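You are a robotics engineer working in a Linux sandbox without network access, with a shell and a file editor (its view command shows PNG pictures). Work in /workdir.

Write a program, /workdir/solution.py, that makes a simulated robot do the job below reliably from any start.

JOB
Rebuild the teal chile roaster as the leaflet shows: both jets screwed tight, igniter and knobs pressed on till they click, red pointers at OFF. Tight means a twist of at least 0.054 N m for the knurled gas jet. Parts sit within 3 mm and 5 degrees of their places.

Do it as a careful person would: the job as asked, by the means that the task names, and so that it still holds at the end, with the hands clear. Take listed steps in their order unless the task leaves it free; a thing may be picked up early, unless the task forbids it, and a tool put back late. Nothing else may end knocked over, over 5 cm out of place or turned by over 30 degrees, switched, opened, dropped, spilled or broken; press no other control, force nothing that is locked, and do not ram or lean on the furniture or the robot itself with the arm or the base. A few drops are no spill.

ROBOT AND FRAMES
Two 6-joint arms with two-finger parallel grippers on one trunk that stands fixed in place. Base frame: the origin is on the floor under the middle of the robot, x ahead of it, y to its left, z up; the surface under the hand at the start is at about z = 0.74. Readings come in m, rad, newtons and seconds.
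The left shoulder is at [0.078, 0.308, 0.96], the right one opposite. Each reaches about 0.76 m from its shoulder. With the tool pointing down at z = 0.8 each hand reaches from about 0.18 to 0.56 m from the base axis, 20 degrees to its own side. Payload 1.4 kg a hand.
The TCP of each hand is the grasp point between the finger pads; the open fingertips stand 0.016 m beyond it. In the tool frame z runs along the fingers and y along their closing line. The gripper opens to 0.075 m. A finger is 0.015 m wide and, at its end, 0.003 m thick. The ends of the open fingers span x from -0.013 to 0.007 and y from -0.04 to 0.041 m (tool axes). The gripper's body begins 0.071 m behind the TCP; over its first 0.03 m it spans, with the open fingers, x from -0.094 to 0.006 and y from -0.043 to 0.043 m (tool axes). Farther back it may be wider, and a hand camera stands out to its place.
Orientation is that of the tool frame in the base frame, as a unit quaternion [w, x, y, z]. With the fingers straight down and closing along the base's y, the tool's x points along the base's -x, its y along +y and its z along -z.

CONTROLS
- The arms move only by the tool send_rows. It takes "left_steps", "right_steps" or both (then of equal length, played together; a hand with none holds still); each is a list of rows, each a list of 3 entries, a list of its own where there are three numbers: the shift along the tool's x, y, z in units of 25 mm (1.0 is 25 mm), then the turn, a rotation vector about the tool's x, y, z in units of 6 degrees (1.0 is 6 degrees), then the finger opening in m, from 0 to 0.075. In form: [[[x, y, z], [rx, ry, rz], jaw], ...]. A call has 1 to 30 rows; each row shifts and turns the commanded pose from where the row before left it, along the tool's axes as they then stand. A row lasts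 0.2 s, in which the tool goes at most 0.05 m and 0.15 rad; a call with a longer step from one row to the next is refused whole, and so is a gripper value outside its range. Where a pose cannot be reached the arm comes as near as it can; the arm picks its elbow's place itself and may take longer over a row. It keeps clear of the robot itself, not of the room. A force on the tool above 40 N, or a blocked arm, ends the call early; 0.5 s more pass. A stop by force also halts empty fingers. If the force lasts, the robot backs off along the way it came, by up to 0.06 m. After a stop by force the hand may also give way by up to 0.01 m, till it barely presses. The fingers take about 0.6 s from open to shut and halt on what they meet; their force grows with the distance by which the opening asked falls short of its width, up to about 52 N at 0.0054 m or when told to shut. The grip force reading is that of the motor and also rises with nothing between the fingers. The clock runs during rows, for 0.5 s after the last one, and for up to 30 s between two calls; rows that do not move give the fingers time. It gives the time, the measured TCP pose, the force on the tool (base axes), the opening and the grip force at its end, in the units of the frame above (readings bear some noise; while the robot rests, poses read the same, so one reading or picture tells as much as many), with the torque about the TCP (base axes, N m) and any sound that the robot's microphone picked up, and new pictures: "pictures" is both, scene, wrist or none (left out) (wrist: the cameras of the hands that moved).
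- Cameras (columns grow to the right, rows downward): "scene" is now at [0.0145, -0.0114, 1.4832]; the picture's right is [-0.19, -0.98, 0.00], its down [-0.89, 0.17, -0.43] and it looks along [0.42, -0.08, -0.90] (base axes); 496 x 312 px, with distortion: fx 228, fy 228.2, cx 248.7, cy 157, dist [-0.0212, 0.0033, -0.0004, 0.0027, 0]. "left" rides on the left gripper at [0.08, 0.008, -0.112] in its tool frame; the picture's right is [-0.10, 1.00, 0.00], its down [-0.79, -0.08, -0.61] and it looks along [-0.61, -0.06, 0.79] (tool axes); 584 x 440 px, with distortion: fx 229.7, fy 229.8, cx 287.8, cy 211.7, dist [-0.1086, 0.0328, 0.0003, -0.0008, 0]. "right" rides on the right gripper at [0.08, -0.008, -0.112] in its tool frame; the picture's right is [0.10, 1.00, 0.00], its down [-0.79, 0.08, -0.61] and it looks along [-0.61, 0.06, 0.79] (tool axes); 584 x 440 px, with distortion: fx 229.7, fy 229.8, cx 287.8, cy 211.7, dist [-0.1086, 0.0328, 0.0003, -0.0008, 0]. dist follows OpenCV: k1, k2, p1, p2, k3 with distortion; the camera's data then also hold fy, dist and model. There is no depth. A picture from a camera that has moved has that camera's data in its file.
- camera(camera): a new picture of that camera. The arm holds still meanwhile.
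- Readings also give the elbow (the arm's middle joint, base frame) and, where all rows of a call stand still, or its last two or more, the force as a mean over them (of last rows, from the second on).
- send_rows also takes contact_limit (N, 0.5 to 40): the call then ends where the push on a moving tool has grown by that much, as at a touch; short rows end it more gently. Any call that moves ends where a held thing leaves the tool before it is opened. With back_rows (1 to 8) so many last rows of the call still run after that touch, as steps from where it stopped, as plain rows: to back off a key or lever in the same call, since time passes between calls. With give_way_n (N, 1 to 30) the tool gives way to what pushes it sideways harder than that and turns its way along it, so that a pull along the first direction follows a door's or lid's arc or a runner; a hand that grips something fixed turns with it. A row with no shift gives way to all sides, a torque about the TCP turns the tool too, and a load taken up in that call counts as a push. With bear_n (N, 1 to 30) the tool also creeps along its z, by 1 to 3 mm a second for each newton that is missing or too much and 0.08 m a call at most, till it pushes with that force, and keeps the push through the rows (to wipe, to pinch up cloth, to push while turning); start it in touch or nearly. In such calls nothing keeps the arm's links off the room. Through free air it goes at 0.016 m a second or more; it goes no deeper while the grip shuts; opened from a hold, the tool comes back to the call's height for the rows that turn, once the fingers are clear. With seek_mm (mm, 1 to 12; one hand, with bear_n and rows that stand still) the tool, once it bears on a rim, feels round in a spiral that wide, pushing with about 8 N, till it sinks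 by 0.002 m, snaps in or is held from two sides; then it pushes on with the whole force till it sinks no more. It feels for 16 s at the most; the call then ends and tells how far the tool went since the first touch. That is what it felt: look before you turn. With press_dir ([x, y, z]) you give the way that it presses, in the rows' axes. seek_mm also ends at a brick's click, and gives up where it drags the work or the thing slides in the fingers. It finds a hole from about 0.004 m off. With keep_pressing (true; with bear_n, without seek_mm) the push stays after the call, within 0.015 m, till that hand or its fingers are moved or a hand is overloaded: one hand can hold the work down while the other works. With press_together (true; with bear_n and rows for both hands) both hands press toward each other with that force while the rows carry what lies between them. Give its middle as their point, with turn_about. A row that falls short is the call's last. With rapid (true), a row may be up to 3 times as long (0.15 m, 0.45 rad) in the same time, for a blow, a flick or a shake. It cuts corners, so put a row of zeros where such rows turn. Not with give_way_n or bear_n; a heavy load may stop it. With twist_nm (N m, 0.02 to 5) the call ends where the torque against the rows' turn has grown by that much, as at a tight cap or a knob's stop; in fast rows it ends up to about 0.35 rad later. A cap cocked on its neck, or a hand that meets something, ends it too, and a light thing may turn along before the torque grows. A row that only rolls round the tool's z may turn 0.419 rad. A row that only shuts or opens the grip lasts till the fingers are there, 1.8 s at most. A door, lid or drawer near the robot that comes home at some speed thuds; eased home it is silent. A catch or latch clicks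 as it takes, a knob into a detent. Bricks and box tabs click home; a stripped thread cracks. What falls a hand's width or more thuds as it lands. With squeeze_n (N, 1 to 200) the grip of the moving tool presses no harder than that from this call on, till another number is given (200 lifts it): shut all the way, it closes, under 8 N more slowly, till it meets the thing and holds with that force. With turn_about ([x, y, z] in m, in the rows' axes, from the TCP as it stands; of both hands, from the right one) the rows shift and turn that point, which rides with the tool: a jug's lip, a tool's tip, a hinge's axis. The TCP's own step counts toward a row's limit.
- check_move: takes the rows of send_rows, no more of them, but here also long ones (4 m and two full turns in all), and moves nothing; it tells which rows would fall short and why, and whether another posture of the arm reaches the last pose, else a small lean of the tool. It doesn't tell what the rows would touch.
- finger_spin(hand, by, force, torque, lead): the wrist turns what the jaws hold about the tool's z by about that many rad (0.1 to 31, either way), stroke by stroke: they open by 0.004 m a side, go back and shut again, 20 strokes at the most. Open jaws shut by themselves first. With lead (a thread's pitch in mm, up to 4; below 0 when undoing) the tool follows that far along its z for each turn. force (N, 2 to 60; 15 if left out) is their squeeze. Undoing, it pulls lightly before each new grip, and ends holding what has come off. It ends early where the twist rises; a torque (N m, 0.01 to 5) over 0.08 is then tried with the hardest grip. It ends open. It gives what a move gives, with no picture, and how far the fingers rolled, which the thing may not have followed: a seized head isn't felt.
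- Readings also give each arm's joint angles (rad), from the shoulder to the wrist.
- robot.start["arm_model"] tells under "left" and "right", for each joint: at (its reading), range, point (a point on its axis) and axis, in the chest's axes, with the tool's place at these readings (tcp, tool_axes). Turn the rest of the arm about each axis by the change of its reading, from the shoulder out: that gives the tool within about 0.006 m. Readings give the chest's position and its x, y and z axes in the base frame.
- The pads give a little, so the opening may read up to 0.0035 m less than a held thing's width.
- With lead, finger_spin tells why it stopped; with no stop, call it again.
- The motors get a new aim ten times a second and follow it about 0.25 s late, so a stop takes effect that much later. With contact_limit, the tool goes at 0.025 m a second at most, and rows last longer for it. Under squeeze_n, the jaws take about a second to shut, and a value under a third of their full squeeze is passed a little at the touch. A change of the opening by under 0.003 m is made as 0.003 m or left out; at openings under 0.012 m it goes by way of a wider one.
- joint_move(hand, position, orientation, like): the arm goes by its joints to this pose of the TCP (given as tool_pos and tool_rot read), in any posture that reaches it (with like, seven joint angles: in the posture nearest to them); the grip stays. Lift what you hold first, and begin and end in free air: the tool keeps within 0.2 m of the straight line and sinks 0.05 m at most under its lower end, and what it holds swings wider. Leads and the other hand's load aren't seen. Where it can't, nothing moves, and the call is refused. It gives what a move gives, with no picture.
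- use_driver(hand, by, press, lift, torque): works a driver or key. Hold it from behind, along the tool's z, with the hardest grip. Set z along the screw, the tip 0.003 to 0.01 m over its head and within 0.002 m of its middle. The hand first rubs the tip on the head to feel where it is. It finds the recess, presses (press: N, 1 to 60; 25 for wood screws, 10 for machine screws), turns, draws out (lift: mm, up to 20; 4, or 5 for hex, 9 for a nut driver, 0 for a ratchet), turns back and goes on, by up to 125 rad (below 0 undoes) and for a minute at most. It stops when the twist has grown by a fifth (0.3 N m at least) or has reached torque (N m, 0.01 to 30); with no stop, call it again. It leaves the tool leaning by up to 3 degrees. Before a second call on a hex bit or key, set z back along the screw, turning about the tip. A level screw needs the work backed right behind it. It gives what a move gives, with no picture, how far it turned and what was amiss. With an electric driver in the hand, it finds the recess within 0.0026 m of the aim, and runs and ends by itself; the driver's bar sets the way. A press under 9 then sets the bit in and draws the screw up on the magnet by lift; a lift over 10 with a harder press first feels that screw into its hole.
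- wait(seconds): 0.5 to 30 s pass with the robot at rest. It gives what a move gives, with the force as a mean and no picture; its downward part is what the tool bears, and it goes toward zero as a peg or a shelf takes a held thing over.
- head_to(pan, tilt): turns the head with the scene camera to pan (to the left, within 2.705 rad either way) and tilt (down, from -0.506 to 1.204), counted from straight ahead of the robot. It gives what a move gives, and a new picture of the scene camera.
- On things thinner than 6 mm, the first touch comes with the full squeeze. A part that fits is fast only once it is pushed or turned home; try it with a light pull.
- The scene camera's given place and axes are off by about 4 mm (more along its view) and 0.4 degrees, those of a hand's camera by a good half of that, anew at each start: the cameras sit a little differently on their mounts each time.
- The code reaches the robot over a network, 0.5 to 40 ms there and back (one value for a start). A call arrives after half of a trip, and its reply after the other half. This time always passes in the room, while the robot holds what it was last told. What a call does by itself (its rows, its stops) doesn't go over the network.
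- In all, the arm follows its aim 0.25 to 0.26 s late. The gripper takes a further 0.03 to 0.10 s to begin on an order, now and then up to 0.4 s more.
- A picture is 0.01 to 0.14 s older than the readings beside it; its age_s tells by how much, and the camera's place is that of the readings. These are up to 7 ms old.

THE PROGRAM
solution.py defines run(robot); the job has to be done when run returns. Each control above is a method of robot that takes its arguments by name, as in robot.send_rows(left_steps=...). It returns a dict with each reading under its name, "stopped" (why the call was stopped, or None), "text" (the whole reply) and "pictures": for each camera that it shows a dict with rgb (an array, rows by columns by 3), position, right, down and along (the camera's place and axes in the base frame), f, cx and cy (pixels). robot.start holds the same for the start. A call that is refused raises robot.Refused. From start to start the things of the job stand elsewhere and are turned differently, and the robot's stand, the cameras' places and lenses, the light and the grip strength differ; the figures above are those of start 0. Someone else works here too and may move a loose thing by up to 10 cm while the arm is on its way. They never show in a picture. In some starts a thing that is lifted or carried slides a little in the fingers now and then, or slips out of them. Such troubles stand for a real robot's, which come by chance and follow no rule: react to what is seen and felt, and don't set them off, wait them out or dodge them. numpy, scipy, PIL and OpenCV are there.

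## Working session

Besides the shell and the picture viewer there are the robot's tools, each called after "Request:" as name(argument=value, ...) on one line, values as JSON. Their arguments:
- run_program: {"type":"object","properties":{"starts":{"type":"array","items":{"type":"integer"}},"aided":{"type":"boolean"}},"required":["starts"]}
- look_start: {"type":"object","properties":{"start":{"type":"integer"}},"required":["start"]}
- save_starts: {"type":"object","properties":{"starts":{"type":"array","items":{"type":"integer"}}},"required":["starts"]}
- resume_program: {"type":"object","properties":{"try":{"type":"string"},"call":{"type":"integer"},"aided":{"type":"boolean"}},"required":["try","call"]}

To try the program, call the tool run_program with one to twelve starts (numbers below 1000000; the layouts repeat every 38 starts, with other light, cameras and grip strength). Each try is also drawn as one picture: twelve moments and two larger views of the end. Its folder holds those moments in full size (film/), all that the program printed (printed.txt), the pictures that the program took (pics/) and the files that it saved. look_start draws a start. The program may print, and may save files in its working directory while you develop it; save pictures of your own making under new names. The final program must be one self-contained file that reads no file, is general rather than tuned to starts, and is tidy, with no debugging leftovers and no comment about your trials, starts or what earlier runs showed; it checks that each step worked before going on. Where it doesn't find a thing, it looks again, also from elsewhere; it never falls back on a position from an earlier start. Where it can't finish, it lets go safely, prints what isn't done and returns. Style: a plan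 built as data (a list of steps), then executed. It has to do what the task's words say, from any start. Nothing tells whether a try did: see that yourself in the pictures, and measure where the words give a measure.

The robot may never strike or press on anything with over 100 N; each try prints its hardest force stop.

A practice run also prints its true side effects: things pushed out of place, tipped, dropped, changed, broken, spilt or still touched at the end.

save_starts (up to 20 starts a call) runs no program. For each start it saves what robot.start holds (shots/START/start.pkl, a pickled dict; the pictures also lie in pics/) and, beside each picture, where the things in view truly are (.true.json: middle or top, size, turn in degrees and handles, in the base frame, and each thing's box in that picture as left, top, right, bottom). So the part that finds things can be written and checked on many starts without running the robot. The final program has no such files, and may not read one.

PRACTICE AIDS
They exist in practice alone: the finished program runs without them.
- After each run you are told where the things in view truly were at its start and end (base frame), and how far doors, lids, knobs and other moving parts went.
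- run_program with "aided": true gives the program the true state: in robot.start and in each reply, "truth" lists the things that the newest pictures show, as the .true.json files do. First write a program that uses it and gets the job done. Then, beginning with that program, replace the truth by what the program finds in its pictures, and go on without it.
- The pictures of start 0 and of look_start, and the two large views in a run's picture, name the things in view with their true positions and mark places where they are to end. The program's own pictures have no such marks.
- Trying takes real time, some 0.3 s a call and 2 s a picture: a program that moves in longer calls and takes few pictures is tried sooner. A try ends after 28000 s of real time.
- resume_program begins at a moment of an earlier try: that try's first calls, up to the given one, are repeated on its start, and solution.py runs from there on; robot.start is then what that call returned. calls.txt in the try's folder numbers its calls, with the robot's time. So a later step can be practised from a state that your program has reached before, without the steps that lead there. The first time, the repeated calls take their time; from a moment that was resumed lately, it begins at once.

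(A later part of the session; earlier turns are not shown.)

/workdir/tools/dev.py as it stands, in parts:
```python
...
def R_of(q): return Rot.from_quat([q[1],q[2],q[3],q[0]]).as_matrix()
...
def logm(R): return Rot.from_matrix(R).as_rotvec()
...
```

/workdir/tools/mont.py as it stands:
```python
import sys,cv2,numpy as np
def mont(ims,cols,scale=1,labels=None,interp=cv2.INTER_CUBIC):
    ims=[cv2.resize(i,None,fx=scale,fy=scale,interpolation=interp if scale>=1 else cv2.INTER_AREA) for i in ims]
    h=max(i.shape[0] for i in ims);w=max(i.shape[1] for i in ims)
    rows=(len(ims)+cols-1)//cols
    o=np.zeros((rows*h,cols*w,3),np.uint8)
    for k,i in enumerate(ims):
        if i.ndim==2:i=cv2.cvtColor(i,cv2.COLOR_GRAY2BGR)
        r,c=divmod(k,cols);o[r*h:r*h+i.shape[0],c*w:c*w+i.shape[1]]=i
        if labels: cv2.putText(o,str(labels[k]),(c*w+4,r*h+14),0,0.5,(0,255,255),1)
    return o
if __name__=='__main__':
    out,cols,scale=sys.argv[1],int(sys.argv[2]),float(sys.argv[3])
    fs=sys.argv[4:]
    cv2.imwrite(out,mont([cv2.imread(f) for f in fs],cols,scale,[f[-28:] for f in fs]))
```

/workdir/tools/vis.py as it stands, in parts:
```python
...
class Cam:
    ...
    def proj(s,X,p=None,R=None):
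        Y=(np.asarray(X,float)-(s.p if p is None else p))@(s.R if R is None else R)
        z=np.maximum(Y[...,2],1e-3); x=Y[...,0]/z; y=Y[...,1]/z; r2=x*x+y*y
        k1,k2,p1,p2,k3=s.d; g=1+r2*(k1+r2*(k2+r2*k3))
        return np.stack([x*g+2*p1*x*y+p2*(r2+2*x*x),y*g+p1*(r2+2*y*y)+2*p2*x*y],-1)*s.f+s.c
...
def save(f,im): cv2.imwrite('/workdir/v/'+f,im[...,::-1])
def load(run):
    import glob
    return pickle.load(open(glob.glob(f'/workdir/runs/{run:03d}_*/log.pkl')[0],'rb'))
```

View /workdir/v/a.png

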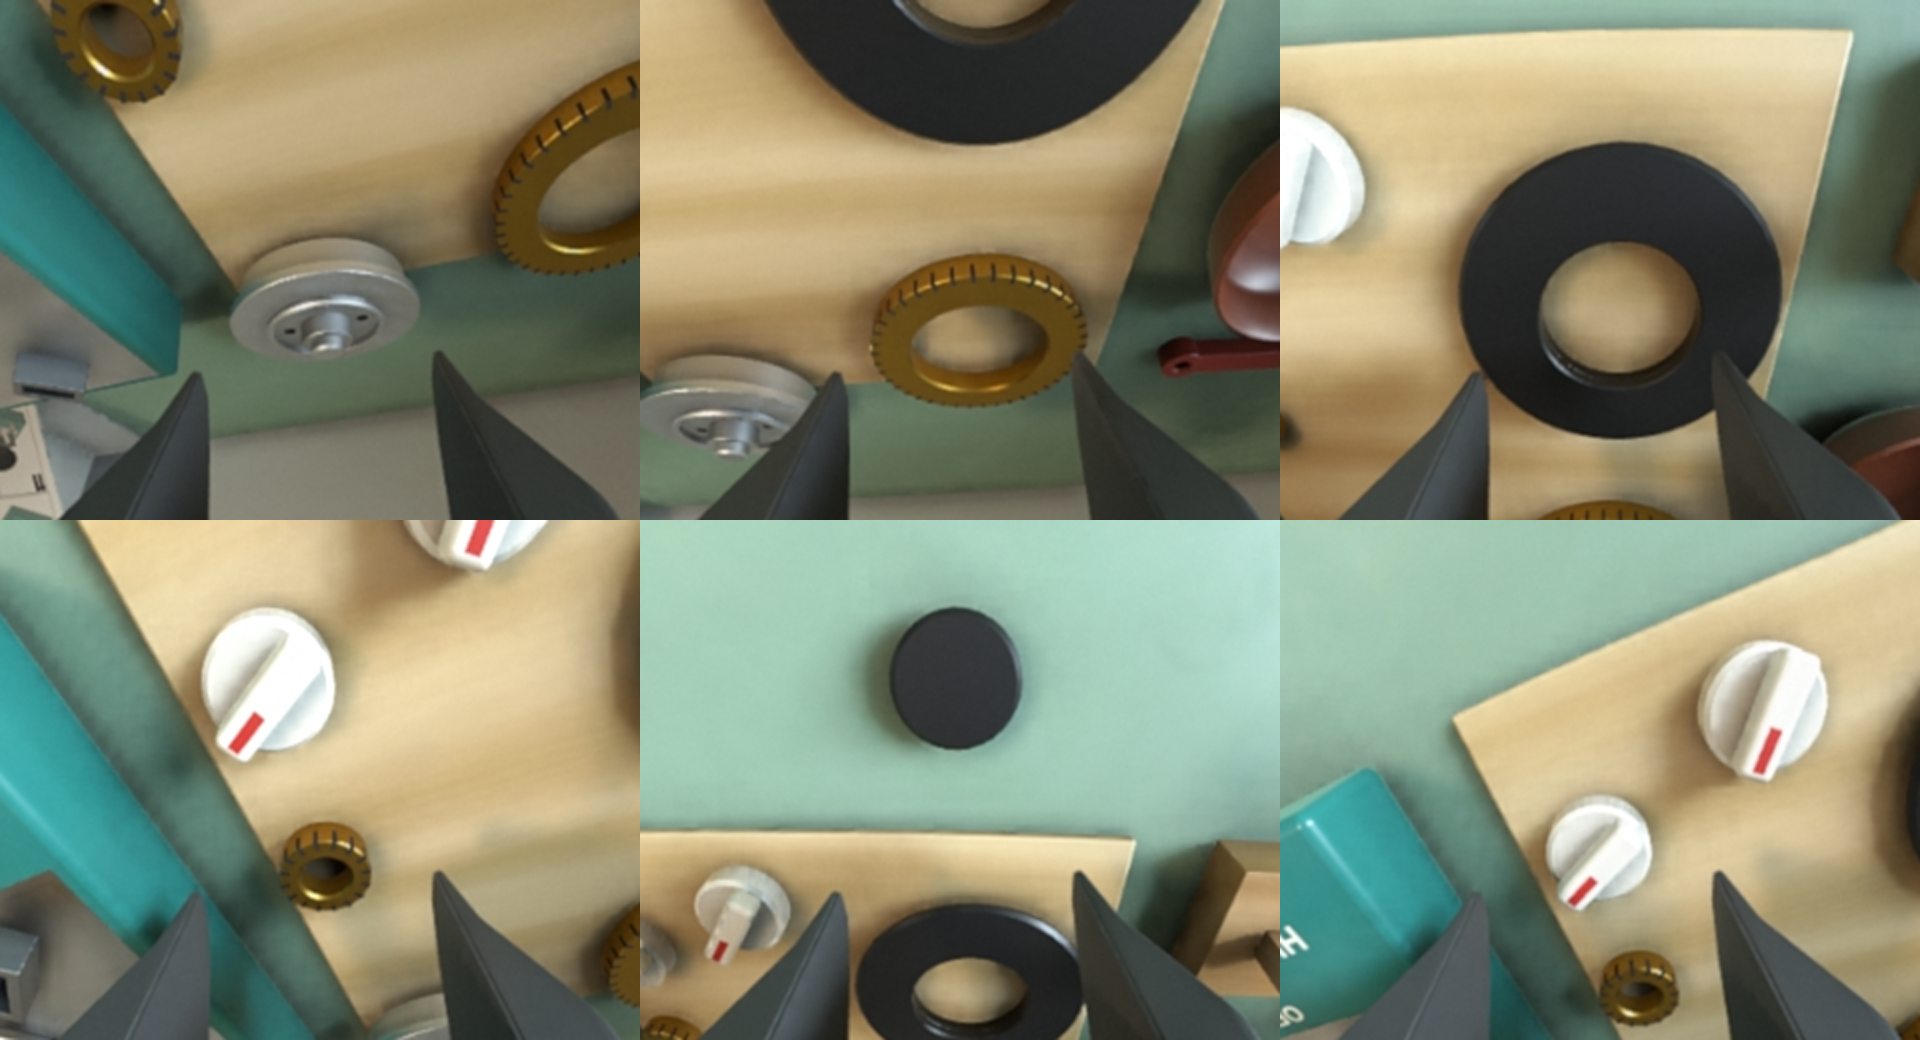

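```bash
cd /workdir/tools; cat > /tmp/a.py <<'E'
import sys; sys.path.insert(0,'/workdir/tools')
from vis import *
L=pickle.load(open('/workdir/runs/009_start1/log.pkl','rb'))
pic=L[14][2]['pictures']['left']
im=(255*(pic['rgb']/255.)**0.6).astype(np.uint8)
a=cv2.resize(im[150:],None,fx=2,fy=2,interpolation=cv2.INTER_CUBIC)
b=cv2.resize(im[165:245,190:390],None,fx=5.84,fy=5.84,interpolation=cv2.INTER_CUBIC)
save('a.png',np.vstack([a,b[:,:a.shape[1]]]))
r=L[14][2]
print({k:v for k,v in pic.items() if k!='rgb'}); print(r['left_tool_pos'],r['left_tool_rot'],r['left_width'])
for s in range(0,38,4):
    st=pickle.load(open(f'/workdir/shots/{s}/start.pkl','rb'))
    for h in('left','right'):
        c=Cam(st['pictures'][h]); p,R=np.array(st[h+'_tool_pos']),R_of(st[h+'_tool_rot'])
        print(s,h,(R.T@(c.p-p)*1000).round(1),np.degrees(logm(R.T@c.R)).round(2),c.f,c.c,c.d[:2])
E
python /tmp/a.py
```

```text
{'position': array([0.2052, 0.3059, 0.99  ]), 'right': array([ 0.1015,  0.9948, -0.0014]), 'down': array([ 0.7898, -0.0798,  0.6082]), 'along': array([ 0.6049, -0.0628, -0.7938]), 'f': 229.7, 'cx': 287.8, 'cy': 211.7, 'fy': 229.8, 'dist': array([-0.1086,  0.0328,  0.0003, -0.0008,  0.    ]), 'model': 'radial', 'age_s': 0.036}
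[0.2843, 0.2982, 0.8768] [-0.003, 0.002, 1.0, 0.0] 0.075
0 left [  80.3    7.6 -112.8] [-28.41 -31.32  91.71] [229.7 229.8] [287.8 211.7] [-0.1086  0.0328]
0 right [  78.8   -7.7 -112.6] [-30.5  -27.75  81.1 ] [229.7 229.8] [287.8 211.7] [-0.1086  0.0328]
4 left [  79.4    8.5 -112.8] [-28.52 -31.36  91.72] [229.7 229.8] [287.8 211.7] [-0.1086  0.0328]
4 right [  80.    -8.5 -112.7] [-30.58 -27.83  80.99] [229.7 229.8] [287.8 211.7] [-0.1086  0.0328]
8 left [  79.     8.3 -112.6] [-28.41 -31.34  91.85] [229.7 229.8] [287.8 211.7] [-0.1086  0.0328]
8 right [  80.3   -8.1 -112.5] [-30.66 -27.65  81.11] [229.7 229.8] [287.8 211.7] [-0.1086  0.0328]
12 left [  79.1    7.2 -113. ] [-28.37 -31.41  91.82] [229.7 229.8] [287.8 211.7] [-0.1086  0.0328]
12 right [  79.5   -7.  -113. ] [-30.53 -27.67  81.23] [229.7 229.8] [287.8 211.7] [-0.1086  0.0328]
16 left [  79.1    8.1 -112.3] [-28.47 -31.43  91.86] [229.7 229.8] [287.8 211.7] [-0.1086  0.0328]
16 right [  80.1   -7.9 -112.6] [-30.53 -27.72  81.15] [229.7 229.8] [287.8 211.7] [-0.1086  0.0328]
20 left [  79.3    8.1 -112.5] [-28.59 -31.35  91.65] [229.7 229.8] [287.8 211.7] [-0.1086  0.0328]
20 right [  80.2   -8.3 -112.8] [-30.63 -27.64  81.08] [229.7 229.8] [287.8 211.7] [-0.1086  0.0328]
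24 left [  78.7    7.7 -113. ] [-28.42 -31.47  91.69] [229.7 229.8] [287.8 211.7] [-0.1086  0.0328]
24 right [  80.    -7.  -112.7] [-30.51 -27.86  81.06] [229.7 229.8] [287.8 211.7] [-0.1086  0.0328]
28 left [  80.3    7.5 -111.5] [-28.45 -31.4   91.71] [229.7 229.8] [287.8 211.7] [-0.1086  0.0328]
28 right [  80.1   -7.4 -111.9] [-30.57 -27.68  81.04] [229.7 229.8] [287.8 211.7] [-0.1086  0.0328]
32 left [  79.9    7.2 -112.8] [-28.45 -31.22  91.73] [229.7 229.8] [287.8 211.7] [-0.1086  0.0328]
32 right [  79.    -7.4 -112.9] [-30.62 -27.71  81.08] [229.7 229.8] [287.8 211.7] [-0.1086  0.0328]
36 left [  79.5    8.3 -112.6] [-28.39 -31.38  91.81] [229.7 229.8] [287.8 211.7] [-0.1086  0.0328]
36 right [  79.9   -8.3 -112.6] [-30.51 -27.78  81.22] [229.7 229.8] [287.8 211.7] [-0.1086  0.0328]
```

View /workdir/v/a.png

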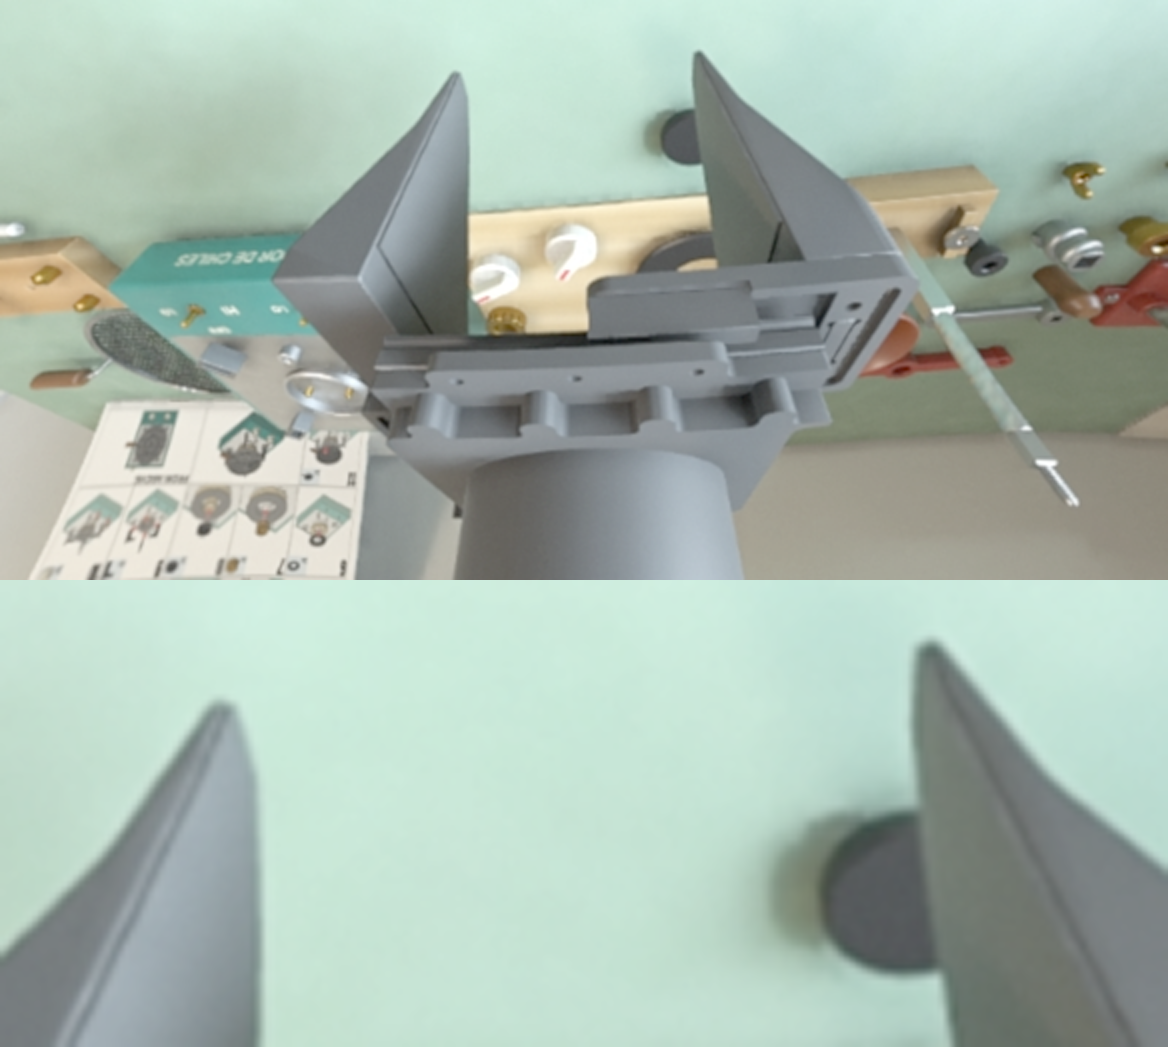

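```bash
cd /workdir/tools; cat > /tmp/a.py <<'E'
import sys; sys.path.insert(0,'/workdir/tools')
from vis import *
ims=[]
for h in('left','right'):
  for sg in(-1,1):
    acc=0
    for s in range(38):
        st=pickle.load(open(f'/workdir/shots/{s}/start.pkl','rb'))
        c=Cam(st['pictures'][h]); p,R=np.array(st[h+'_tool_pos']),R_of(st[h+'_tool_rot'])
        xs=np.arange(-0.06,0.02,0.0002); zs=np.arange(-0.08,0.03,0.0002)
        X=np.stack(np.broadcast_arrays(xs[None,:],sg*0.0375,zs[:,None]),-1)@R.T+p
        uv=c.proj(X).astype(np.float32)
        im=cv2.remap(c.rgb,uv[...,0],uv[...,1],cv2.INTER_CUBIC)
        acc=acc+(im/255.)**0.6*255/38
    im=acc.astype(np.uint8); o=im.copy()
    for x in range(-60,20,10): cv2.line(o,((x+60)*5,0),((x+60)*5,600),(255,0,0)); cv2.putText(im,str(x),((x+60)*5,10),0,.4,(255,0,0))
    for z in range(-80,30,10): cv2.line(o,(0,(z+80)*5),(600,(z+80)*5),(255,0,0)); cv2.putText(im,str(z),(0,(z+80)*5),0,.4,(255,0,0))
    ims.append(cv2.addWeighted(im,.8,o,.2,0))
save('a.png',mont(ims,4))
E
python /tmp/a.py
```

```text
(no output)
```

View /workdir/v/a.png

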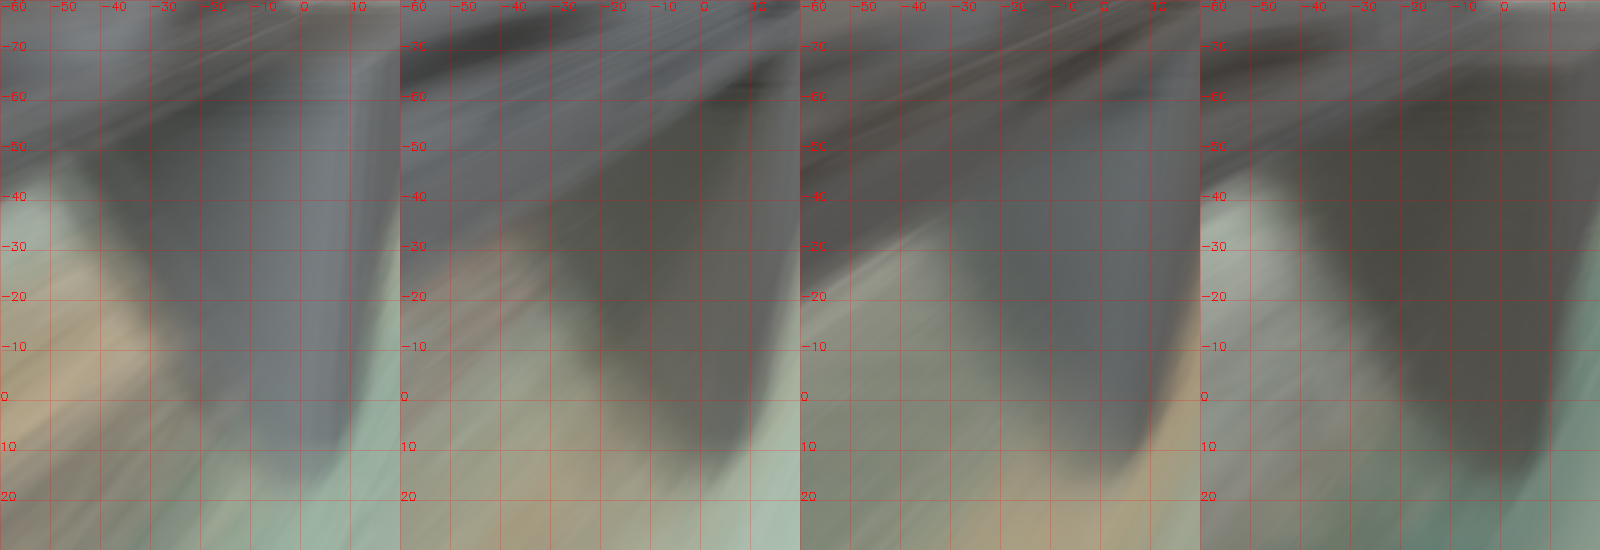

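```bash
mkdir -p /workdir/src; cd /workdir/src; cat > 10_geometry.py <<'E'
import itertools
from dataclasses import dataclass

import cv2
import numpy as np
from scipy.spatial.transform import Rotation


class Trouble(Exception):
    """A step did not work out."""


# ---------------------------------------------------------------- geometry
# Lengths are in mm, poses are 4 x 4 matrices, and a twist is a shift and a
# rotation vector in base axes, taken about the pose's own origin.

def frame(p=(0, 0, 0), w=(0, 0, 0)):
    T = np.eye(4)
    T[:3, :3] = cv2.Rodrigues(np.array(w, float))[0]
    T[:3, 3] = p
    return T


def at(x, y, z, yaw=0.0):
    return frame((x, y, z), (0, 0, np.radians(yaw)))


def inv(T):
    return np.linalg.inv(T)


def carry(T, points):
    return np.asarray(points, float) @ T[:3, :3].T + T[:3, 3]


def twist(A, B):
    """The twist that takes pose B to pose A."""
    turn = Rotation.from_matrix(A[:3, :3] @ B[:3, :3].T).as_rotvec()
    return np.r_[A[:3, 3] - B[:3, 3], turn]


def nudge(T, d):
    out = frame(T[:3, 3] + d[:3], d[3:])
    out[:3, :3] = out[:3, :3] @ T[:3, :3]
    return out


def raised(T, height):
    return at(0, 0, height) @ T


def yaw_of(T):
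    return np.degrees(np.arctan2(T[1, 0] - T[0, 1], T[0, 0] + T[1, 1]))


def tilt_of(T):
    return np.degrees(np.arccos(np.clip(abs(T[2, 2]), 0, 1)))


def wrap(angle, period=360.0):
    return (angle + period / 2) % period - period / 2


def norm(v):
    return np.linalg.norm(v, axis=-1)


def hand_pose(p, yaw=0.0, lean=0.0, side=0.0):
    """Fingers down at p, turned by yaw, their tips leaning ahead and to the left."""
    down = np.diag([-1.0, 1, -1, 1])
    return (at(*p, yaw) @ frame(w=(np.radians(side), 0, 0))
            @ frame(w=(0, -np.radians(lean), 0)) @ down)


E
cat > 20_arm.py <<'E'
# -------------------------------------------------------------- kinematics

SHOULDER = {"left": np.array([60.0, 300, 960]), "right": np.array([60.0, -300, 960])}
LINKS = (0.0, 20.0, 264.0, 252.2, 73.9, 0.0)    # along x, before each joint
AXES = np.eye(3)[[2, 1, 1, 1, 2, 0]]
FLANGE = frame((166.4, 0, -44), (0, np.pi / 2, 0))
LOW = np.array([-2.0, -3.0, 0.2, -1.29, -1.5, -2.05])
HIGH = np.array([2.0, 0.45, 2.7, 1.77, 1.5, 2.05])
STIFFNESS = np.array([80e3, 80e3, 80e3, 10e3, 10e3, 10e3])    # N mm / rad


def forward(side, q):
    """Tool pose and Jacobian at the joint angles q."""
    T = frame(SHOULDER[side])
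    points, axes = [], []
    for link, axis, angle in zip(LINKS, AXES, q):
        T = T @ frame((link, 0, 0), axis * angle)
        points.append(T[:3, 3])
        axes.append(T[:3, :3] @ axis)
    T = T @ FLANGE
    return T, np.vstack([np.cross(axes, T[:3, 3] - points).T, np.transpose(axes)])


def inverse(side, T):
    """Joint angles for one pose or many, and their margin to the limits.

    A pose out of reach gets a negative margin and the angles of the pose
    drawn in toward the shoulder at the same height."""
    x, z = T[..., :3, 0], T[..., :3, 2]
    w = T[..., :3, 3] - FLANGE[0, 3] * z + FLANGE[2, 3] * x - SHOULDER[side]
    swing = np.arctan2(w[..., 1], w[..., 0])
    out = np.stack([np.cos(swing), np.sin(swing), 0 * swing], -1)
    down = np.arctan2(-z[..., 2], (z * out).sum(-1))
    aside = np.arcsin(np.clip(np.cross(out, z)[..., 2], -1, 1))
    k = np.sin(down)[..., None] * out + np.cos(down)[..., None] * [0, 0, 1]
    roll = np.arctan2((x * np.cross(k, z)).sum(-1), -(x * k).sum(-1))
    a, b = LINKS[2:4]
    r = norm(w[..., :2]) - LINKS[1] - LINKS[4] * np.cos(down)
    h = w[..., 2] + LINKS[4] * np.sin(down)
    r_max = np.sqrt(np.maximum(a * a + b * b + 2 * a * b * np.cos(LOW[2]) - h * h, 1))
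    spare = (r_max - r) / 100
    r = np.minimum(r, r_max)
    bend = np.arccos(np.clip((r * r + h * h - a * a - b * b) / (2 * a * b), -1, 1))
    lift = -np.arctan2(h, r) - np.arctan2(b * np.sin(bend), a + b * np.cos(bend))
    q = np.stack([swing, lift, bend, down - lift - bend, aside, roll], -1)
    margins = np.minimum(q - LOW, HIGH - q)
    margins[..., 2] = np.minimum(spare, HIGH[2] - bend)
    return q, margins.min(-1)


E
cat > /workdir/tools/build.py <<'E'
import glob,sys
src=''.join(open(f).read() for f in sorted(glob.glob('/workdir/src/*.py')))
open('/workdir/tools/core.py','w').write(src)
if 'final' in sys.argv: open('/workdir/solution.py','w').write(src.rstrip()+'\n')
print(src.count('\n'),'lines')
E
cd /workdir/tools; python build.py; cat > /tmp/a.py <<'E'
import sys; sys.path.insert(0,'/workdir/tools')
from core import *
import pickle
np.set_printoptions(precision=3,suppress=True,linewidth=160)
L=pickle.load(open('/workdir/runs/009_start1/log.pkl','rb'))
print(L[0][2]['arm_model']['left']['range'])
for i in range(0,len(L),2):
  r=L[i][2]
  if 'left_tool_pos' not in r: continue
  for h in('left','right'):
    T=np.eye(4); T[:3,:3]=Rotation.from_quat(r[h+'_tool_rot'],scalar_first=True).as_matrix(); T[:3,3]=np.array(r[h+'_tool_pos'])*1000
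    q,m=inverse(h,T); qq=np.array(r[h+'_joint angles'])[[0,1,3,4,5,6]]
    print(h,q,round(m,2),q*[1,1,1,1,-1,-1]-qq,abs(twist(forward(h,q)[0],T)).max().round(4))
E
python /tmp/a.py
```

```text
124 lines
[[-2.58309, 3.01942], [-1.53589, 2.05949], [0.0, 0.0], [0.03491, 3.05433], [-1.53589, 1.53589], [0.03491, 3.10669], [-2.05949, 2.05949]]
left [ 0.52  -1.492  1.49   1.565  0.017  0.52 ] 0.21 [ 1.038 -1.572 -0.24   0.24  -1.604 -0.002] 0.0
right [-0.636 -1.497  1.497  1.565 -0.018 -0.634] 0.2 [ 0.001 -1.57  -0.241  0.24  -1.569  1.269] 0.0
left [ 0.657 -1.674  1.671  1.409 -0.019  0.136] 0.36 [ 1.315 -1.569 -0.24   0.241 -1.531  0.002] 0.0
right [-0.662 -1.669  1.665  1.41   0.02  -0.14 ] 0.36 [-0.002 -1.57  -0.241  0.241 -1.572  0.28 ] 0.0
left [ 0.657 -1.675  1.671  1.409 -0.019  0.136] 0.36 [ 1.315 -1.57  -0.24   0.241 -1.531  0.002] 0.0
right [ 0.006 -1.485  1.911  1.143  0.002  0.002] 0.63 [ 0.001 -1.571 -0.241  0.239 -1.571 -0.005] 0.0
left [ 0.657 -1.675  1.671  1.408 -0.019  0.136] 0.36 [ 1.315 -1.57  -0.242  0.24  -1.531  0.002] 0.0
right [ 0.578 -0.465  0.24   1.412 -0.025 -1.166] 0.01 [ 0.    -1.57  -0.242  0.241 -1.57   2.334] 0.0
left [ 0.658 -1.675  1.672  1.408 -0.019  0.136] 0.36 [ 1.316 -1.57  -0.241  0.24  -1.531  0.002] 0.0
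right [ 0.575 -0.454  0.2    1.433 -0.024 -0.973] -0.03 [ 0.001 -1.665 -0.051  0.147 -1.571  1.947] 2.7248
left [ 0.657 -1.675  1.672  1.408 -0.019  0.136] 0.36 [ 1.313 -1.57  -0.241  0.24  -1.533  0.002] 0.0
right [ 0.613 -0.709  1.     0.847 -0.205 -0.949] 0.62 [ 0.    -1.569 -0.241  0.241 -1.572  1.898] 0.0
left [ 0.657 -1.675  1.672  1.408 -0.019  0.136] 0.36 [ 1.315 -1.57  -0.241  0.24  -1.533  0.002] 0.0
right [-0.046 -0.436  0.337  1.689  0.011 -0.044] 0.05 [ 0.001 -1.569 -0.242  0.24  -1.57   0.089] 0.0
left [-0.007 -1.491  1.926  1.142 -0.    -0.003] 0.63 [-0.014 -1.571 -0.24   0.24  -1.571  0.   ] 0.0
right [-0.66  -1.657  1.651  1.418  0.004 -0.14 ] 0.35 [ 0.    -1.573 -0.237  0.238 -1.57   0.28 ] 0.0
left [-0.583 -0.502  0.315  1.383  0.025  1.165] 0.04 [-1.166 -1.568 -0.247  0.245 -1.62  -0.001] 0.0
right [-0.661 -1.656  1.651  1.418  0.006 -0.141] 0.35 [-0.001 -1.572 -0.237  0.238 -1.572  0.281] 0.0
left [-0.04  -0.67   0.315  1.629  0.002  0.   ] 0.04 [-0.08  -1.571 -0.242  0.24  -1.575 -0.   ] 0.0
right [-0.662 -1.654  1.649  1.421  0.007 -0.142] 0.35 [-0.002 -1.568 -0.239  0.241 -1.573  0.282] 0.0
left [ 0.088 -0.385  0.291  1.145  0.     0.005] 0.03 [ 0.175 -1.574 -0.234  0.236 -1.573 -0.002] 0.0
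right [-0.662 -1.654  1.649  1.421  0.007 -0.142] 0.35 [-0.002 -1.568 -0.239  0.241 -1.573  0.282] 0.0
left [-0.221 -0.358  0.309  1.351 -0.004 -0.003] 0.04 [-0.441 -1.571 -0.241  0.241 -1.562 -0.   ] 0.0
right [-0.66  -1.662  1.655  1.417  0.005 -0.14 ] 0.35 [ 0.    -1.569 -0.24   0.241 -1.571  0.28 ] 0.0
left [-0.237 -0.409  0.418  1.467 -0.005 -0.002] 0.09 [-0.473 -1.571 -0.24   0.24  -1.561  0.   ] 0.0
right [-0.659 -1.662  1.655  1.417  0.005 -0.139] 0.35 [ 0.001 -1.569 -0.242  0.241 -1.571  0.279] 0.0
```

```bash
cd /workdir; cat > solution.py <<'E'
import sys; sys.path.insert(0,'/workdir/tools')
from core import *
import pickle
np.set_printoptions(precision=1,suppress=True,linewidth=160)
class A:
    def __init__(s,robot,side,log):
        s.robot,s.side,s.log=robot,side,log; s.take(robot.start); s.q=s.qr.copy(); s.jaw=75
    def take(s,r):
        T=np.eye(4); T[:3,:3]=Rotation.from_quat(r[s.side+'_tool_rot'],scalar_first=True).as_matrix(); T[:3,3]=np.array(r[s.side+'_tool_pos'])*1000
        s.read=T; s.qr=inverse(s.side,T)[0]; s.r=r
    def call(s,name,**k):
        r=getattr(s.robot,name)(**k); s.log.append((name,k,r))
        if 'time_s' in r: s.take(r)
        return r
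    def play(s,path,**k):
        rows=[];T0=forward(s.side,s.q)[0]
        for q in path:
            T=forward(s.side,q)[0]; st=inv(T0)@T; T0=T
            rows.append([(st[:3,3]/25).tolist(),(np.degrees(Rotation.from_matrix(st[:3,:3]).as_rotvec())/6).tolist(),s.jaw/1000])
        s.q=np.array(path[-1]); r=s.call('send_rows',**{s.side+'_steps':rows},**k)
        if r['stopped']: print('STOP',r['stopped'])
        return r
    def go(s,T,**k):
        q,m=inverse(s.side,T); assert m>0,m
        n=int(max(2,np.ceil(abs(q-s.q).sum()/0.13)))
        if n>28:
            q1=(q+s.q)/2; s.play([s.q+(q1-s.q)*(i+1)/28 for i in range(28)]); n=28
        s.play([s.q+(q-s.q)*(i+1)/n for i in range(n)]+[q],**k)
    def show(s,tag,T):
        d=twist(s.read,T)
        print(f"{s.r['time_s']:.1f}",tag,'err',d[:3],np.degrees(d[3:]),'cmd-q',(s.q-s.qr)*1000,'F',np.array(s.r[s.side+'_wrist_force']))
    def dither(s,q,amp=0.016):
        s.play([q+amp*a*np.array([1,1,-1,1,1,1]) for a in [1,-.85,.7,-.55,.4,-.25,.1,0]])
def run(robot):
    log=[('start',{},robot.start)]
    R=A(robot,'right',log); L=A(robot,'left',log)
    try:
        for P,yaw in(((360,-20,880),40),((330,-250,850),0)):
            T=hand_pose(P,yaw); R.go(T); R.show('go',T); q=inverse('right',T)[0]; b=np.zeros(6)
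            for i in range(3):
                R.dither(q+b); R.show('dither',T); b=R.q-R.qr
            for i in range(1,9):
                T1=raised(T,-1.5*i); R.play([inverse('right',T1)[0]+b]); R.show('step',T1)
            R.dither(q+b); R.show('dither',T)
            T1=raised(T,-12); R.play([inverse('right',raised(T,-12*i/6))[0]+b for i in range(1,7)]); R.show('glide',T1)
            R.dither(q+b); R.show('dither',T)
            for j in range(6):
                out=[]
                for a in (3,6,9,12,15,20,15,10,5,0,-5,-10,-15,-20):
                    e=np.eye(6)[j]; R.play([q+b+e*a/1000]); out.append((R.qr-q)[j]*1000)
                print('joint',j,np.array(out)); R.dither(q+b); R.show('dither',T)
                if P[0]==330 and j==3: break
        T=hand_pose((330,-200,900),0)
        r=R.call('joint_move',hand='right',position=(T[:3,3]/1000).tolist(),orientation=Rotation.from_matrix(T[:3,:3]).as_quat(scalar_first=True).tolist()); R.q=inverse('right',T)[0]; R.show('jm',T); print(r['text'])
        R.dither(R.q); R.show('dither',T)
        R.go(hand_pose((330,-90,900),90,0))
        L.go(hand_pose((330,200,930),-90,35),pictures='wrist')
        R.go(hand_pose((330,-90,900),0,0)); L.call('camera',camera='left')
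        R.jaw=0; R.play([R.q]*4); L.call('camera',camera='left')
        R.go(hand_pose((330,-90,900),-60,0)); L.call('camera',camera='left')
        R.go(hand_pose((330,-90,900),90,0)); L.call('camera',camera='left')
        R.call('head_to',pan=-0.2,tilt=1.1)
    finally: pickle.dump(log,open('log.pkl','wb'))
E
```

```text
(no output)
```

Request:
run_program(starts=[2])

```text
start 2: the program ran to its end; ended at 196 s after 193 calls; force stops 0; side effects: none; picture: runs/010_start2/film.png
truly, at the start (base frame, m): chile roaster middle [0.573, 0.0, 0.779], turned -90.0 degrees; burner body middle [0.647, 0.221, 0.767], turned -90.0 degrees; large flame ring middle [0.647, 0.367, 0.753], turned -90.0 degrees; large flame cover middle [0.498, 0.365, 0.752], turned -90.0 degrees; small flame ring middle [0.53, 0.183, 0.753], turned -90.0 degrees; small flame cover middle [0.53, 0.255, 0.753], turned -90.0 degrees; pan support middle [0.47, -0.274, 0.784], turned -179.0 degrees; pan support middle [0.471, -0.314, 0.784], turned -179.0 degrees; pan support middle [0.472, -0.354, 0.784], turned -179.0 degrees; pan support middle [0.472, -0.394, 0.784], turned -179.0 degrees; roasting screen middle [0.622, -0.3, 0.758], turned -90.0 degrees; knurled gas jet middle [0.427, -0.175, 0.77], turned -89.0 degrees; knurled gas jet middle [0.473, -0.174, 0.77], turned -89.0 degrees; spark igniter middle [0.45, -0.225, 0.769], turned -89.0 degrees; gas knob middle [0.445, 0.187, 0.76], turned -65.0 degrees; gas knob middle [0.397, 0.273, 0.758], turned -73.0 degrees
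truly, at the end (base frame, m): chile roaster middle [0.573, 0.0, 0.779], turned -90.0 degrees; burner body middle [0.647, 0.221, 0.767], turned -90.0 degrees; large flame ring middle [0.647, 0.367, 0.753], turned -90.0 degrees; large flame cover middle [0.498, 0.365, 0.752], turned -90.0 degrees; small flame ring middle [0.53, 0.183, 0.753], turned -90.0 degrees; small flame cover middle [0.53, 0.255, 0.753], turned -90.0 degrees; pan support middle [0.47, -0.274, 0.784], turned -179.0 degrees; pan support middle [0.471, -0.314, 0.784], turned -179.0 degrees; pan support middle [0.472, -0.354, 0.784], turned -179.0 degrees; pan support middle [0.472, -0.394, 0.784], turned -179.0 degrees; roasting screen middle [0.622, -0.3, 0.758], turned -90.0 degrees; knurled gas jet middle [0.427, -0.175, 0.77], turned -89.0 degrees; knurled gas jet middle [0.473, -0.174, 0.77], turned -89.0 degrees; spark igniter middle [0.45, -0.225, 0.769], turned -89.0 degrees; gas knob middle [0.445, 0.187, 0.76], turned -65.0 degrees; parts stand middle [0.451, -0.285, 0.751], turned -89.0 degrees
p err [1.  0.  1.7] [ 0.1 -0.5  0. ] cmd-q [-3.5 14.8 -9.   4.7 -2.4 -3.5] F [-0.3 -0.1  1.6]
113.2 step err [1.1 0.1 2.7] [ 0.1 -0.5  0. ] cmd-q [-3.7 16.4 -6.6  0.7 -2.4 -3.7] F [0.4 0.1 1.5]
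113.9 step err [-0.4 -0.2  1.8] [ 0.1 -0.3  0. ] cmd-q [ -3.4  18.1 -13.4   3.8  -2.7  -3.4] F [ 0.4 -1.1  0.5]
114.6 step err [-0.1  0.   1.2] [ 0.1 -0.5  0. ] cmd-q [ -4.   17.5 -15.    8.   -2.4  -4. ] F [3.  0.  1.6]
116.7 dither err [-1.  -0.2  0.2] [-0.1  0.2 -0.2] cmd-q [-4.4  7.6 -8.4 -1.2 -0.3 -8.4] F [-0.7 -0.3  0.4]
118.4 glide err [1.3 1.  1.8] [-0.1 -0.1 -0.1] cmd-q [-7.7  7.9 -0.2 -3.8  0.6 -9.7] F [-0.3  0.4  1.1]
120.5 dither err [-1.6  0.  -1.4] [-0.3  0.3 -0.2] cmd-q [ -7.2   4.2 -11.5   2.7   3.3 -11.2] F [-1.4 -0.8 -0.5]
joint 0 [  5.4   5.    6.7  10.8  11.8  20.9  17.1  13.3   9.6   1.7  -2.   -6.6 -11.  -16.6]
132.7 dither err [-0.9 -0.1  0. ] [-0.2  0.2 -0.2] cmd-q [-5.7  6.6 -8.  -0.9  1.6 -9.7] F [-1.  -0.4  0. ]
joint 1 [ -0.3   0.8   3.9  10.6  10.6  19.9  20.1  16.8  16.    6.2   2.8  -4.6  -4.6 -16.2]
144.8 dither err [ 0.4  0.  -0.6] [-0.2  0.2 -0.2] cmd-q [-5.3  1.1 -3.2 -0.2  1.6 -9.3] F [-1.  -0.4  0.2]
joint 2 [ -4.1   1.4   6.8  12.4  11.9  16.6  13.3  10.5   8.2  -1.8  -2.9 -13.5 -13.3 -21.6]
157.0 dither err [ 0.6  0.2 -0.2] [-0.2 -0.1  0.1] cmd-q [-7.2  6.2 -7.2  4.6  2.6 -5.2] F [0.3 1.5 0.8]
joint 3 [  0.5   5.9   5.5  12.2   9.9  15.8  15.2   8.8   8.8   2.4  -5.   -3.5  -5.5 -13.8]
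169.3 dither err [ 1.8 -0.8  0. ] [-0.3  0.  -0.2] cmd-q [-3.5  1.2  0.1 -0.   4.2 -7.5] F [ 4.5  0.1 -0.4]
170.1 jm err [ 0.3 -0.3 -1.8] [-0.1  0.   0.3] cmd-q [-0.6 -3.6 -2.9  5.9  1.9  5.4] F [4.7 0.8 0.3]
time_s: 170.1
left_tool_pos: [0.2727, 0.4514, 0.9841]
left_tool_rot: [0.002, -0.003, 1.0, 0.004]
left_wrist_force: [0.7, 0.5, 0.4]
left_torque: [-0.01, 0.01, 0.07]
left_width: 0.075
left_grip_force: 0.1
left_joint angles: [-0.531, 0.091, 0.0, 1.714, 1.328, 1.578, -0.525]
left_elbow: [0.0979, 0.3221, 1.223]
right_tool_pos: [0.3303, -0.2003, 0.8982]
right_tool_rot: [0.0, -0.003, 1.0, -0.001]
right_wrist_force: [4.7, 0.8, 0.3]
right_torque: [-0.03, -0.02, 0.09]
right_width: 0.075
right_grip_force: 0.0
right_joint angles: [0.309, 0.267, 0.0, 1.852, 1.025, 1.573, 0.304]
right_elbow: [0.1451, -0.273, 1.2149]
chest position: [-0.0001, 0.0001, 0.9599]
chest axes: [[1.0, 0.0, 0.0], [0.0, 1.0, 0.0], [0.0, 0.0, 1.0]]
head pan, tilt: [0.19, 1.03]
172.2 dither err [ 0.2 -1.1 -1. ] [ 0.   0.1 -0.2] cmd-q [ 4.2 -2.2 -1.7  2.  -0.6  0.2] F [-6.3 -1.2 -1.1]
```

```bash
cd /workdir; head -48 runs/010_start2/printed.txt; cat > /tmp/a.py <<'E'
import sys; sys.path.insert(0,'/workdir/tools')
from vis import *
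L=load(10)
ims=[(255*(p['rgb']/255.)**0.6).astype(np.uint8) for n,k,r in L[1:] for p in r.get('pictures',{}).values()]
save('a.png',mont(ims,3,1))
E
python /tmp/a.py
```

```text
6.1 go err [-1.7 -1.8  1.5] [0.1 0.1 0.1] cmd-q [  1.1  11.2 -13.6   1.3  -2.6   3.4] F [-1.1 -1.7 -0.4]
8.2 dither err [0.  0.6 1. ] [ 0.  -0.1 -0.1] cmd-q [-1.   0.8  3.  -1.9  0.8 -3.2] F [-1.8 -2.3 -0.1]
10.4 dither err [-0.3 -0.1 -1.1] [-0.1  0.3  0.3] cmd-q [-1.1 -5.   7.6 -6.3 -1.5  2.9] F [1.3 1.9 0.9]
12.5 dither err [-0.5 -0.7 -0.4] [-0.1 -0.1 -0.3] cmd-q [-1.2  0.1 -2.6 -0.1  1.1 -1.9] F [-0.4 -0.5 -0.3]
13.2 step err [-0.1 -0.4  1.3] [ 0.1 -0.2 -0.4] cmd-q [-0.6  6.8 -8.3  2.6  2.6 -7.9] F [-0.8 -1.9 -1.8]
13.9 step err [0.3 0.2 2.9] [ 0.1 -0.3 -0.4] cmd-q [-1.3  6.5 -1.2 -2.4  3.4 -8.6] F [1.7 0.7 0.8]
14.6 step err [0.4 1.  2.8] [ 0.3 -0.2 -0.2] cmd-q [-1.3  5.4  0.6 -1.5 -0.3 -6.1] F [-7.3 -6.6 -1.1]
15.3 step err [0.3 1.2 3.9] [ 0.2 -0.3 -0.1] cmd-q [-2.7  4.9  5.7 -7.   1.6 -5.5] F [ 1.5 -0.2  1.4]
16.1 step err [1.  1.3 3.9] [ 0.3 -0.4 -0.2] cmd-q [-1.9  4.4  6.9 -5.8  2.4 -6.6] F [ 0.3 -0.3  2.2]
16.8 step err [1.7 0.8 4.6] [ 0.4 -0.4 -0.2] cmd-q [ 0.6  5.   8.8 -7.5  0.5 -4.1] F [-0.1 -0.1  2.5]
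17.6 step err [1.  0.2 3.4] [ 0.2 -0.3 -0.2] cmd-q [ 0.2  5.6  2.5 -4.4  1.6 -4.6] F [5.7 5.3 0.8]
18.3 step err [0.7 0.5 3.7] [ 0.2 -0.2 -0.2] cmd-q [-0.5  3.9  6.4 -8.5  0.8 -5.2] F [1.8 0.  1.2]
20.4 dither err [ 0.   0.6 -1.1] [0.  0.  0.1] cmd-q [-2.4 -2.5 -2.5  2.4  1.1 -0.8] F [-0.4 -0.1 -0.1]
22.1 glide err [0.8 1.5 3.3] [ 0.2 -0.3  0.1] cmd-q [-2.8  2.2  8.1 -6.6  1.6 -1.2] F [0.9 0.6 0.6]
24.2 dither err [-1.   0.7 -1.4] [ 0.1  0.1 -0. ] cmd-q [-2.8 -0.7 -7.   4.  -1.5 -3.8] F [2.  1.9 0.1]
joint 0 [  3.    4.8   6.7   7.9   8.8  16.8  13.5  11.9   5.3   1.8  -2.8  -6.9 -12.5 -16.8]
36.9 dither err [-0.8  0.   0.9] [ 0.1 -0.2 -0. ] cmd-q [ -2.9   7.6 -11.4   4.8   2.6  -3.9] F [6.9 5.2 0.3]
joint 1 [ -5.3  -6.2  -2.9  -1.3  13.3  10.9  11.   12.8   7.8   8.    0.2  -2.8  -4.4 -10.8]
49.0 dither err [ 0.1 -0.8  0.6] [ 0.  -0.1 -0.2] cmd-q [ 0.3  4.8 -8.   2.4  1.9 -4.4] F [-0.2 -0.8 -0.7]
joint 2 [  5.5   7.9  12.1  12.6  19.   25.7  15.7   6.1   9.3   9.1   4.2  -3.8 -16.7 -10.3]
61.1 dither err [-1.1  0.2  0.2] [-0.1 -0.  -0.1] cmd-q [-3.6  2.5 -6.   0.2  2.9 -6.5] F [-2.1 -0.6 -1. ]
joint 3 [ -2.7  -4.8   0.6  -0.7   6.2   5.7  11.1  11.9  -3.1  -3.7 -15.6 -13.4 -16.8 -13.9]
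73.6 dither err [-1.6  0.7 -1.4] [ 0.1  0.  -0. ] cmd-q [ -4.    3.5 -13.9   8.6  -0.7  -5. ] F [0.7 0.5 0. ]
joint 4 [  2.6   1.8   5.5   6.3  10.   11.8  11.8  12.3   8.1   0.    1.1  -7.1  -7.1 -13.4]
85.7 dither err [-0.9  2.3 -0.4] [-0.1 -0.1 -0.1] cmd-q [-7.  -3.2  1.7 -0.1  3.7 -9.9] F [ 0.3 -0.6  0.6]
joint 5 [  7.9   7.9  11.8  11.8  11.8  18.3  18.5  15.8  16.3  11.5   4.9   0.2  -0.8 -12.9]
98.0 dither err [-1.1  2.   0. ] [ 0.1 -0.3 -0.1] cmd-q [-6.7  3.9 -8.2  7.2  3.4 -9.6] F [ 1.5  1.9 -0.4]
102.5 go err [-1.8  2.6 -1.4] [-0.3  0.   0.2] cmd-q [-12.7   1.   -7.8   5.7   5.9  -8.7] F [1.6 2.1 0.5]
104.7 dither err [-3.   0.9  0.2] [-0.1  0.2 -0.1] cmd-q [-4.7  6.2 -8.2 -2.2  1.3 -6.7] F [-0.5 -0.1  0.7]
106.8 dither err [ 0.7  1.1 -0.7] [ 0.1 -0.2  0.1] cmd-q [-7.4  5.7 -9.9  4.2 -0.  -7.4] F [ 0.3  0.6 -0.2]
108.9 dither err [ 0.6 -0.6  0.8] [ 0.1 -0.1  0. ] cmd-q [-4.3  7.5 -8.4  3.2 -1.7 -4.4] F [1.4 0.2 0.2]
109.6 step err [0.1 0.1 0.8] [ 0.1 -0.2  0.1] cmd-q [ -4.2  12.4 -10.5   4.7  -3.   -2.2] F [ 1.  -0.1  0.5]
110.3 step err [0.5 0.  1.9] [ 0.1 -0.3  0. ] cmd-q [-3.6 15.  -8.7  2.2 -2.7 -3.6] F [ 0.4 -0.2 -0.2]
111.0 step err [ 0.2 -0.2  2.2] [ 0.1 -0.5  0. ] cmd-q [ -3.2  18.5 -11.7   3.7  -2.4  -3.3] F [-0.1  0.1  0.5]
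111.7 step err [0.1 0.3 1.3] [ 0.1 -0.3  0. ] cmd-q [ -4.7  15.1 -11.6   5.   -2.7  -4.7] F [-0.6 -0.7  0.2]
112.5 step err [1.  0.  1.7] [ 0.1 -0.5  0. ] cmd-q [-3.5 14.8 -9.   4.7 -2.4 -3.5] F [-0.3 -0.1  1.6]
113.2 step err [1.1 0.1 2.7] [ 0.1 -0.5  0. ] cmd-q [-3.7 16.4 -6.6  0.7 -2.4 -3.7] F [0.4 0.1 1.5]
113.9 step err [-0.4 -0.2  1.8] [ 0.1 -0.3  0. ] cmd-q [ -3.4  18.1 -13.4   3.8  -2.7  -3.4] F [ 0.4 -1.1  0.5]
114.6 step err [-0.1  0.   1.2] [ 0.1 -0.5  0. ] cmd-q [ -4.   17.5 -15.    8.   -2.4  -4. ] F [3.  0.  1.6]
116.7 dither err [-1.  -0.2  0.2] [-0.1  0.2 -0.2] cmd-q [-4.4  7.6 -8.4 -1.2 -0.3 -8.4] F [-0.7 -0.3  0.4]
118.4 glide err [1.3 1.  1.8] [-0.1 -0.1 -0.1] cmd-q [-7.7  7.9 -0.2 -3.8  0.6 -9.7] F [-0.3  0.4  1.1]
120.5 dither err [-1.6  0.  -1.4] [-0.3  0.3 -0.2] cmd-q [ -7.2   4.2 -11.5   2.7   3.3 -11.2] F [-1.4 -0.8 -0.5]
joint 0 [  5.4   5.    6.7  10.8  11.8  20.9  17.1  13.3   9.6   1.7  -2.   -6.6 -11.  -16.6]
132.7 dither err [-0.9 -0.1  0. ] [-0.2  0.2 -0.2] cmd-q [-5.7  6.6 -8.  -0.9  1.6 -9.7] F [-1.  -0.4  0. ]
joint 1 [ -0.3   0.8   3.9  10.6  10.6  19.9  20.1  16.8  16.    6.2   2.8  -4.6  -4.6 -16.2]
144.8 dither err [ 0.4  0.  -0.6] [-0.2  0.2 -0.2] cmd-q [-5.3  1.1 -3.2 -0.2  1.6 -9.3] F [-1.  -0.4  0.2]
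joint 2 [ -4.1   1.4   6.8  12.4  11.9  16.6  13.3  10.5   8.2  -1.8  -2.9 -13.5 -13.3 -21.6]
157.0 dither err [ 0.6  0.2 -0.2] [-0.2 -0.1  0.1] cmd-q [-7.2  6.2 -7.2  4.6  2.6 -5.2] F [0.3 1.5 0.8]
```

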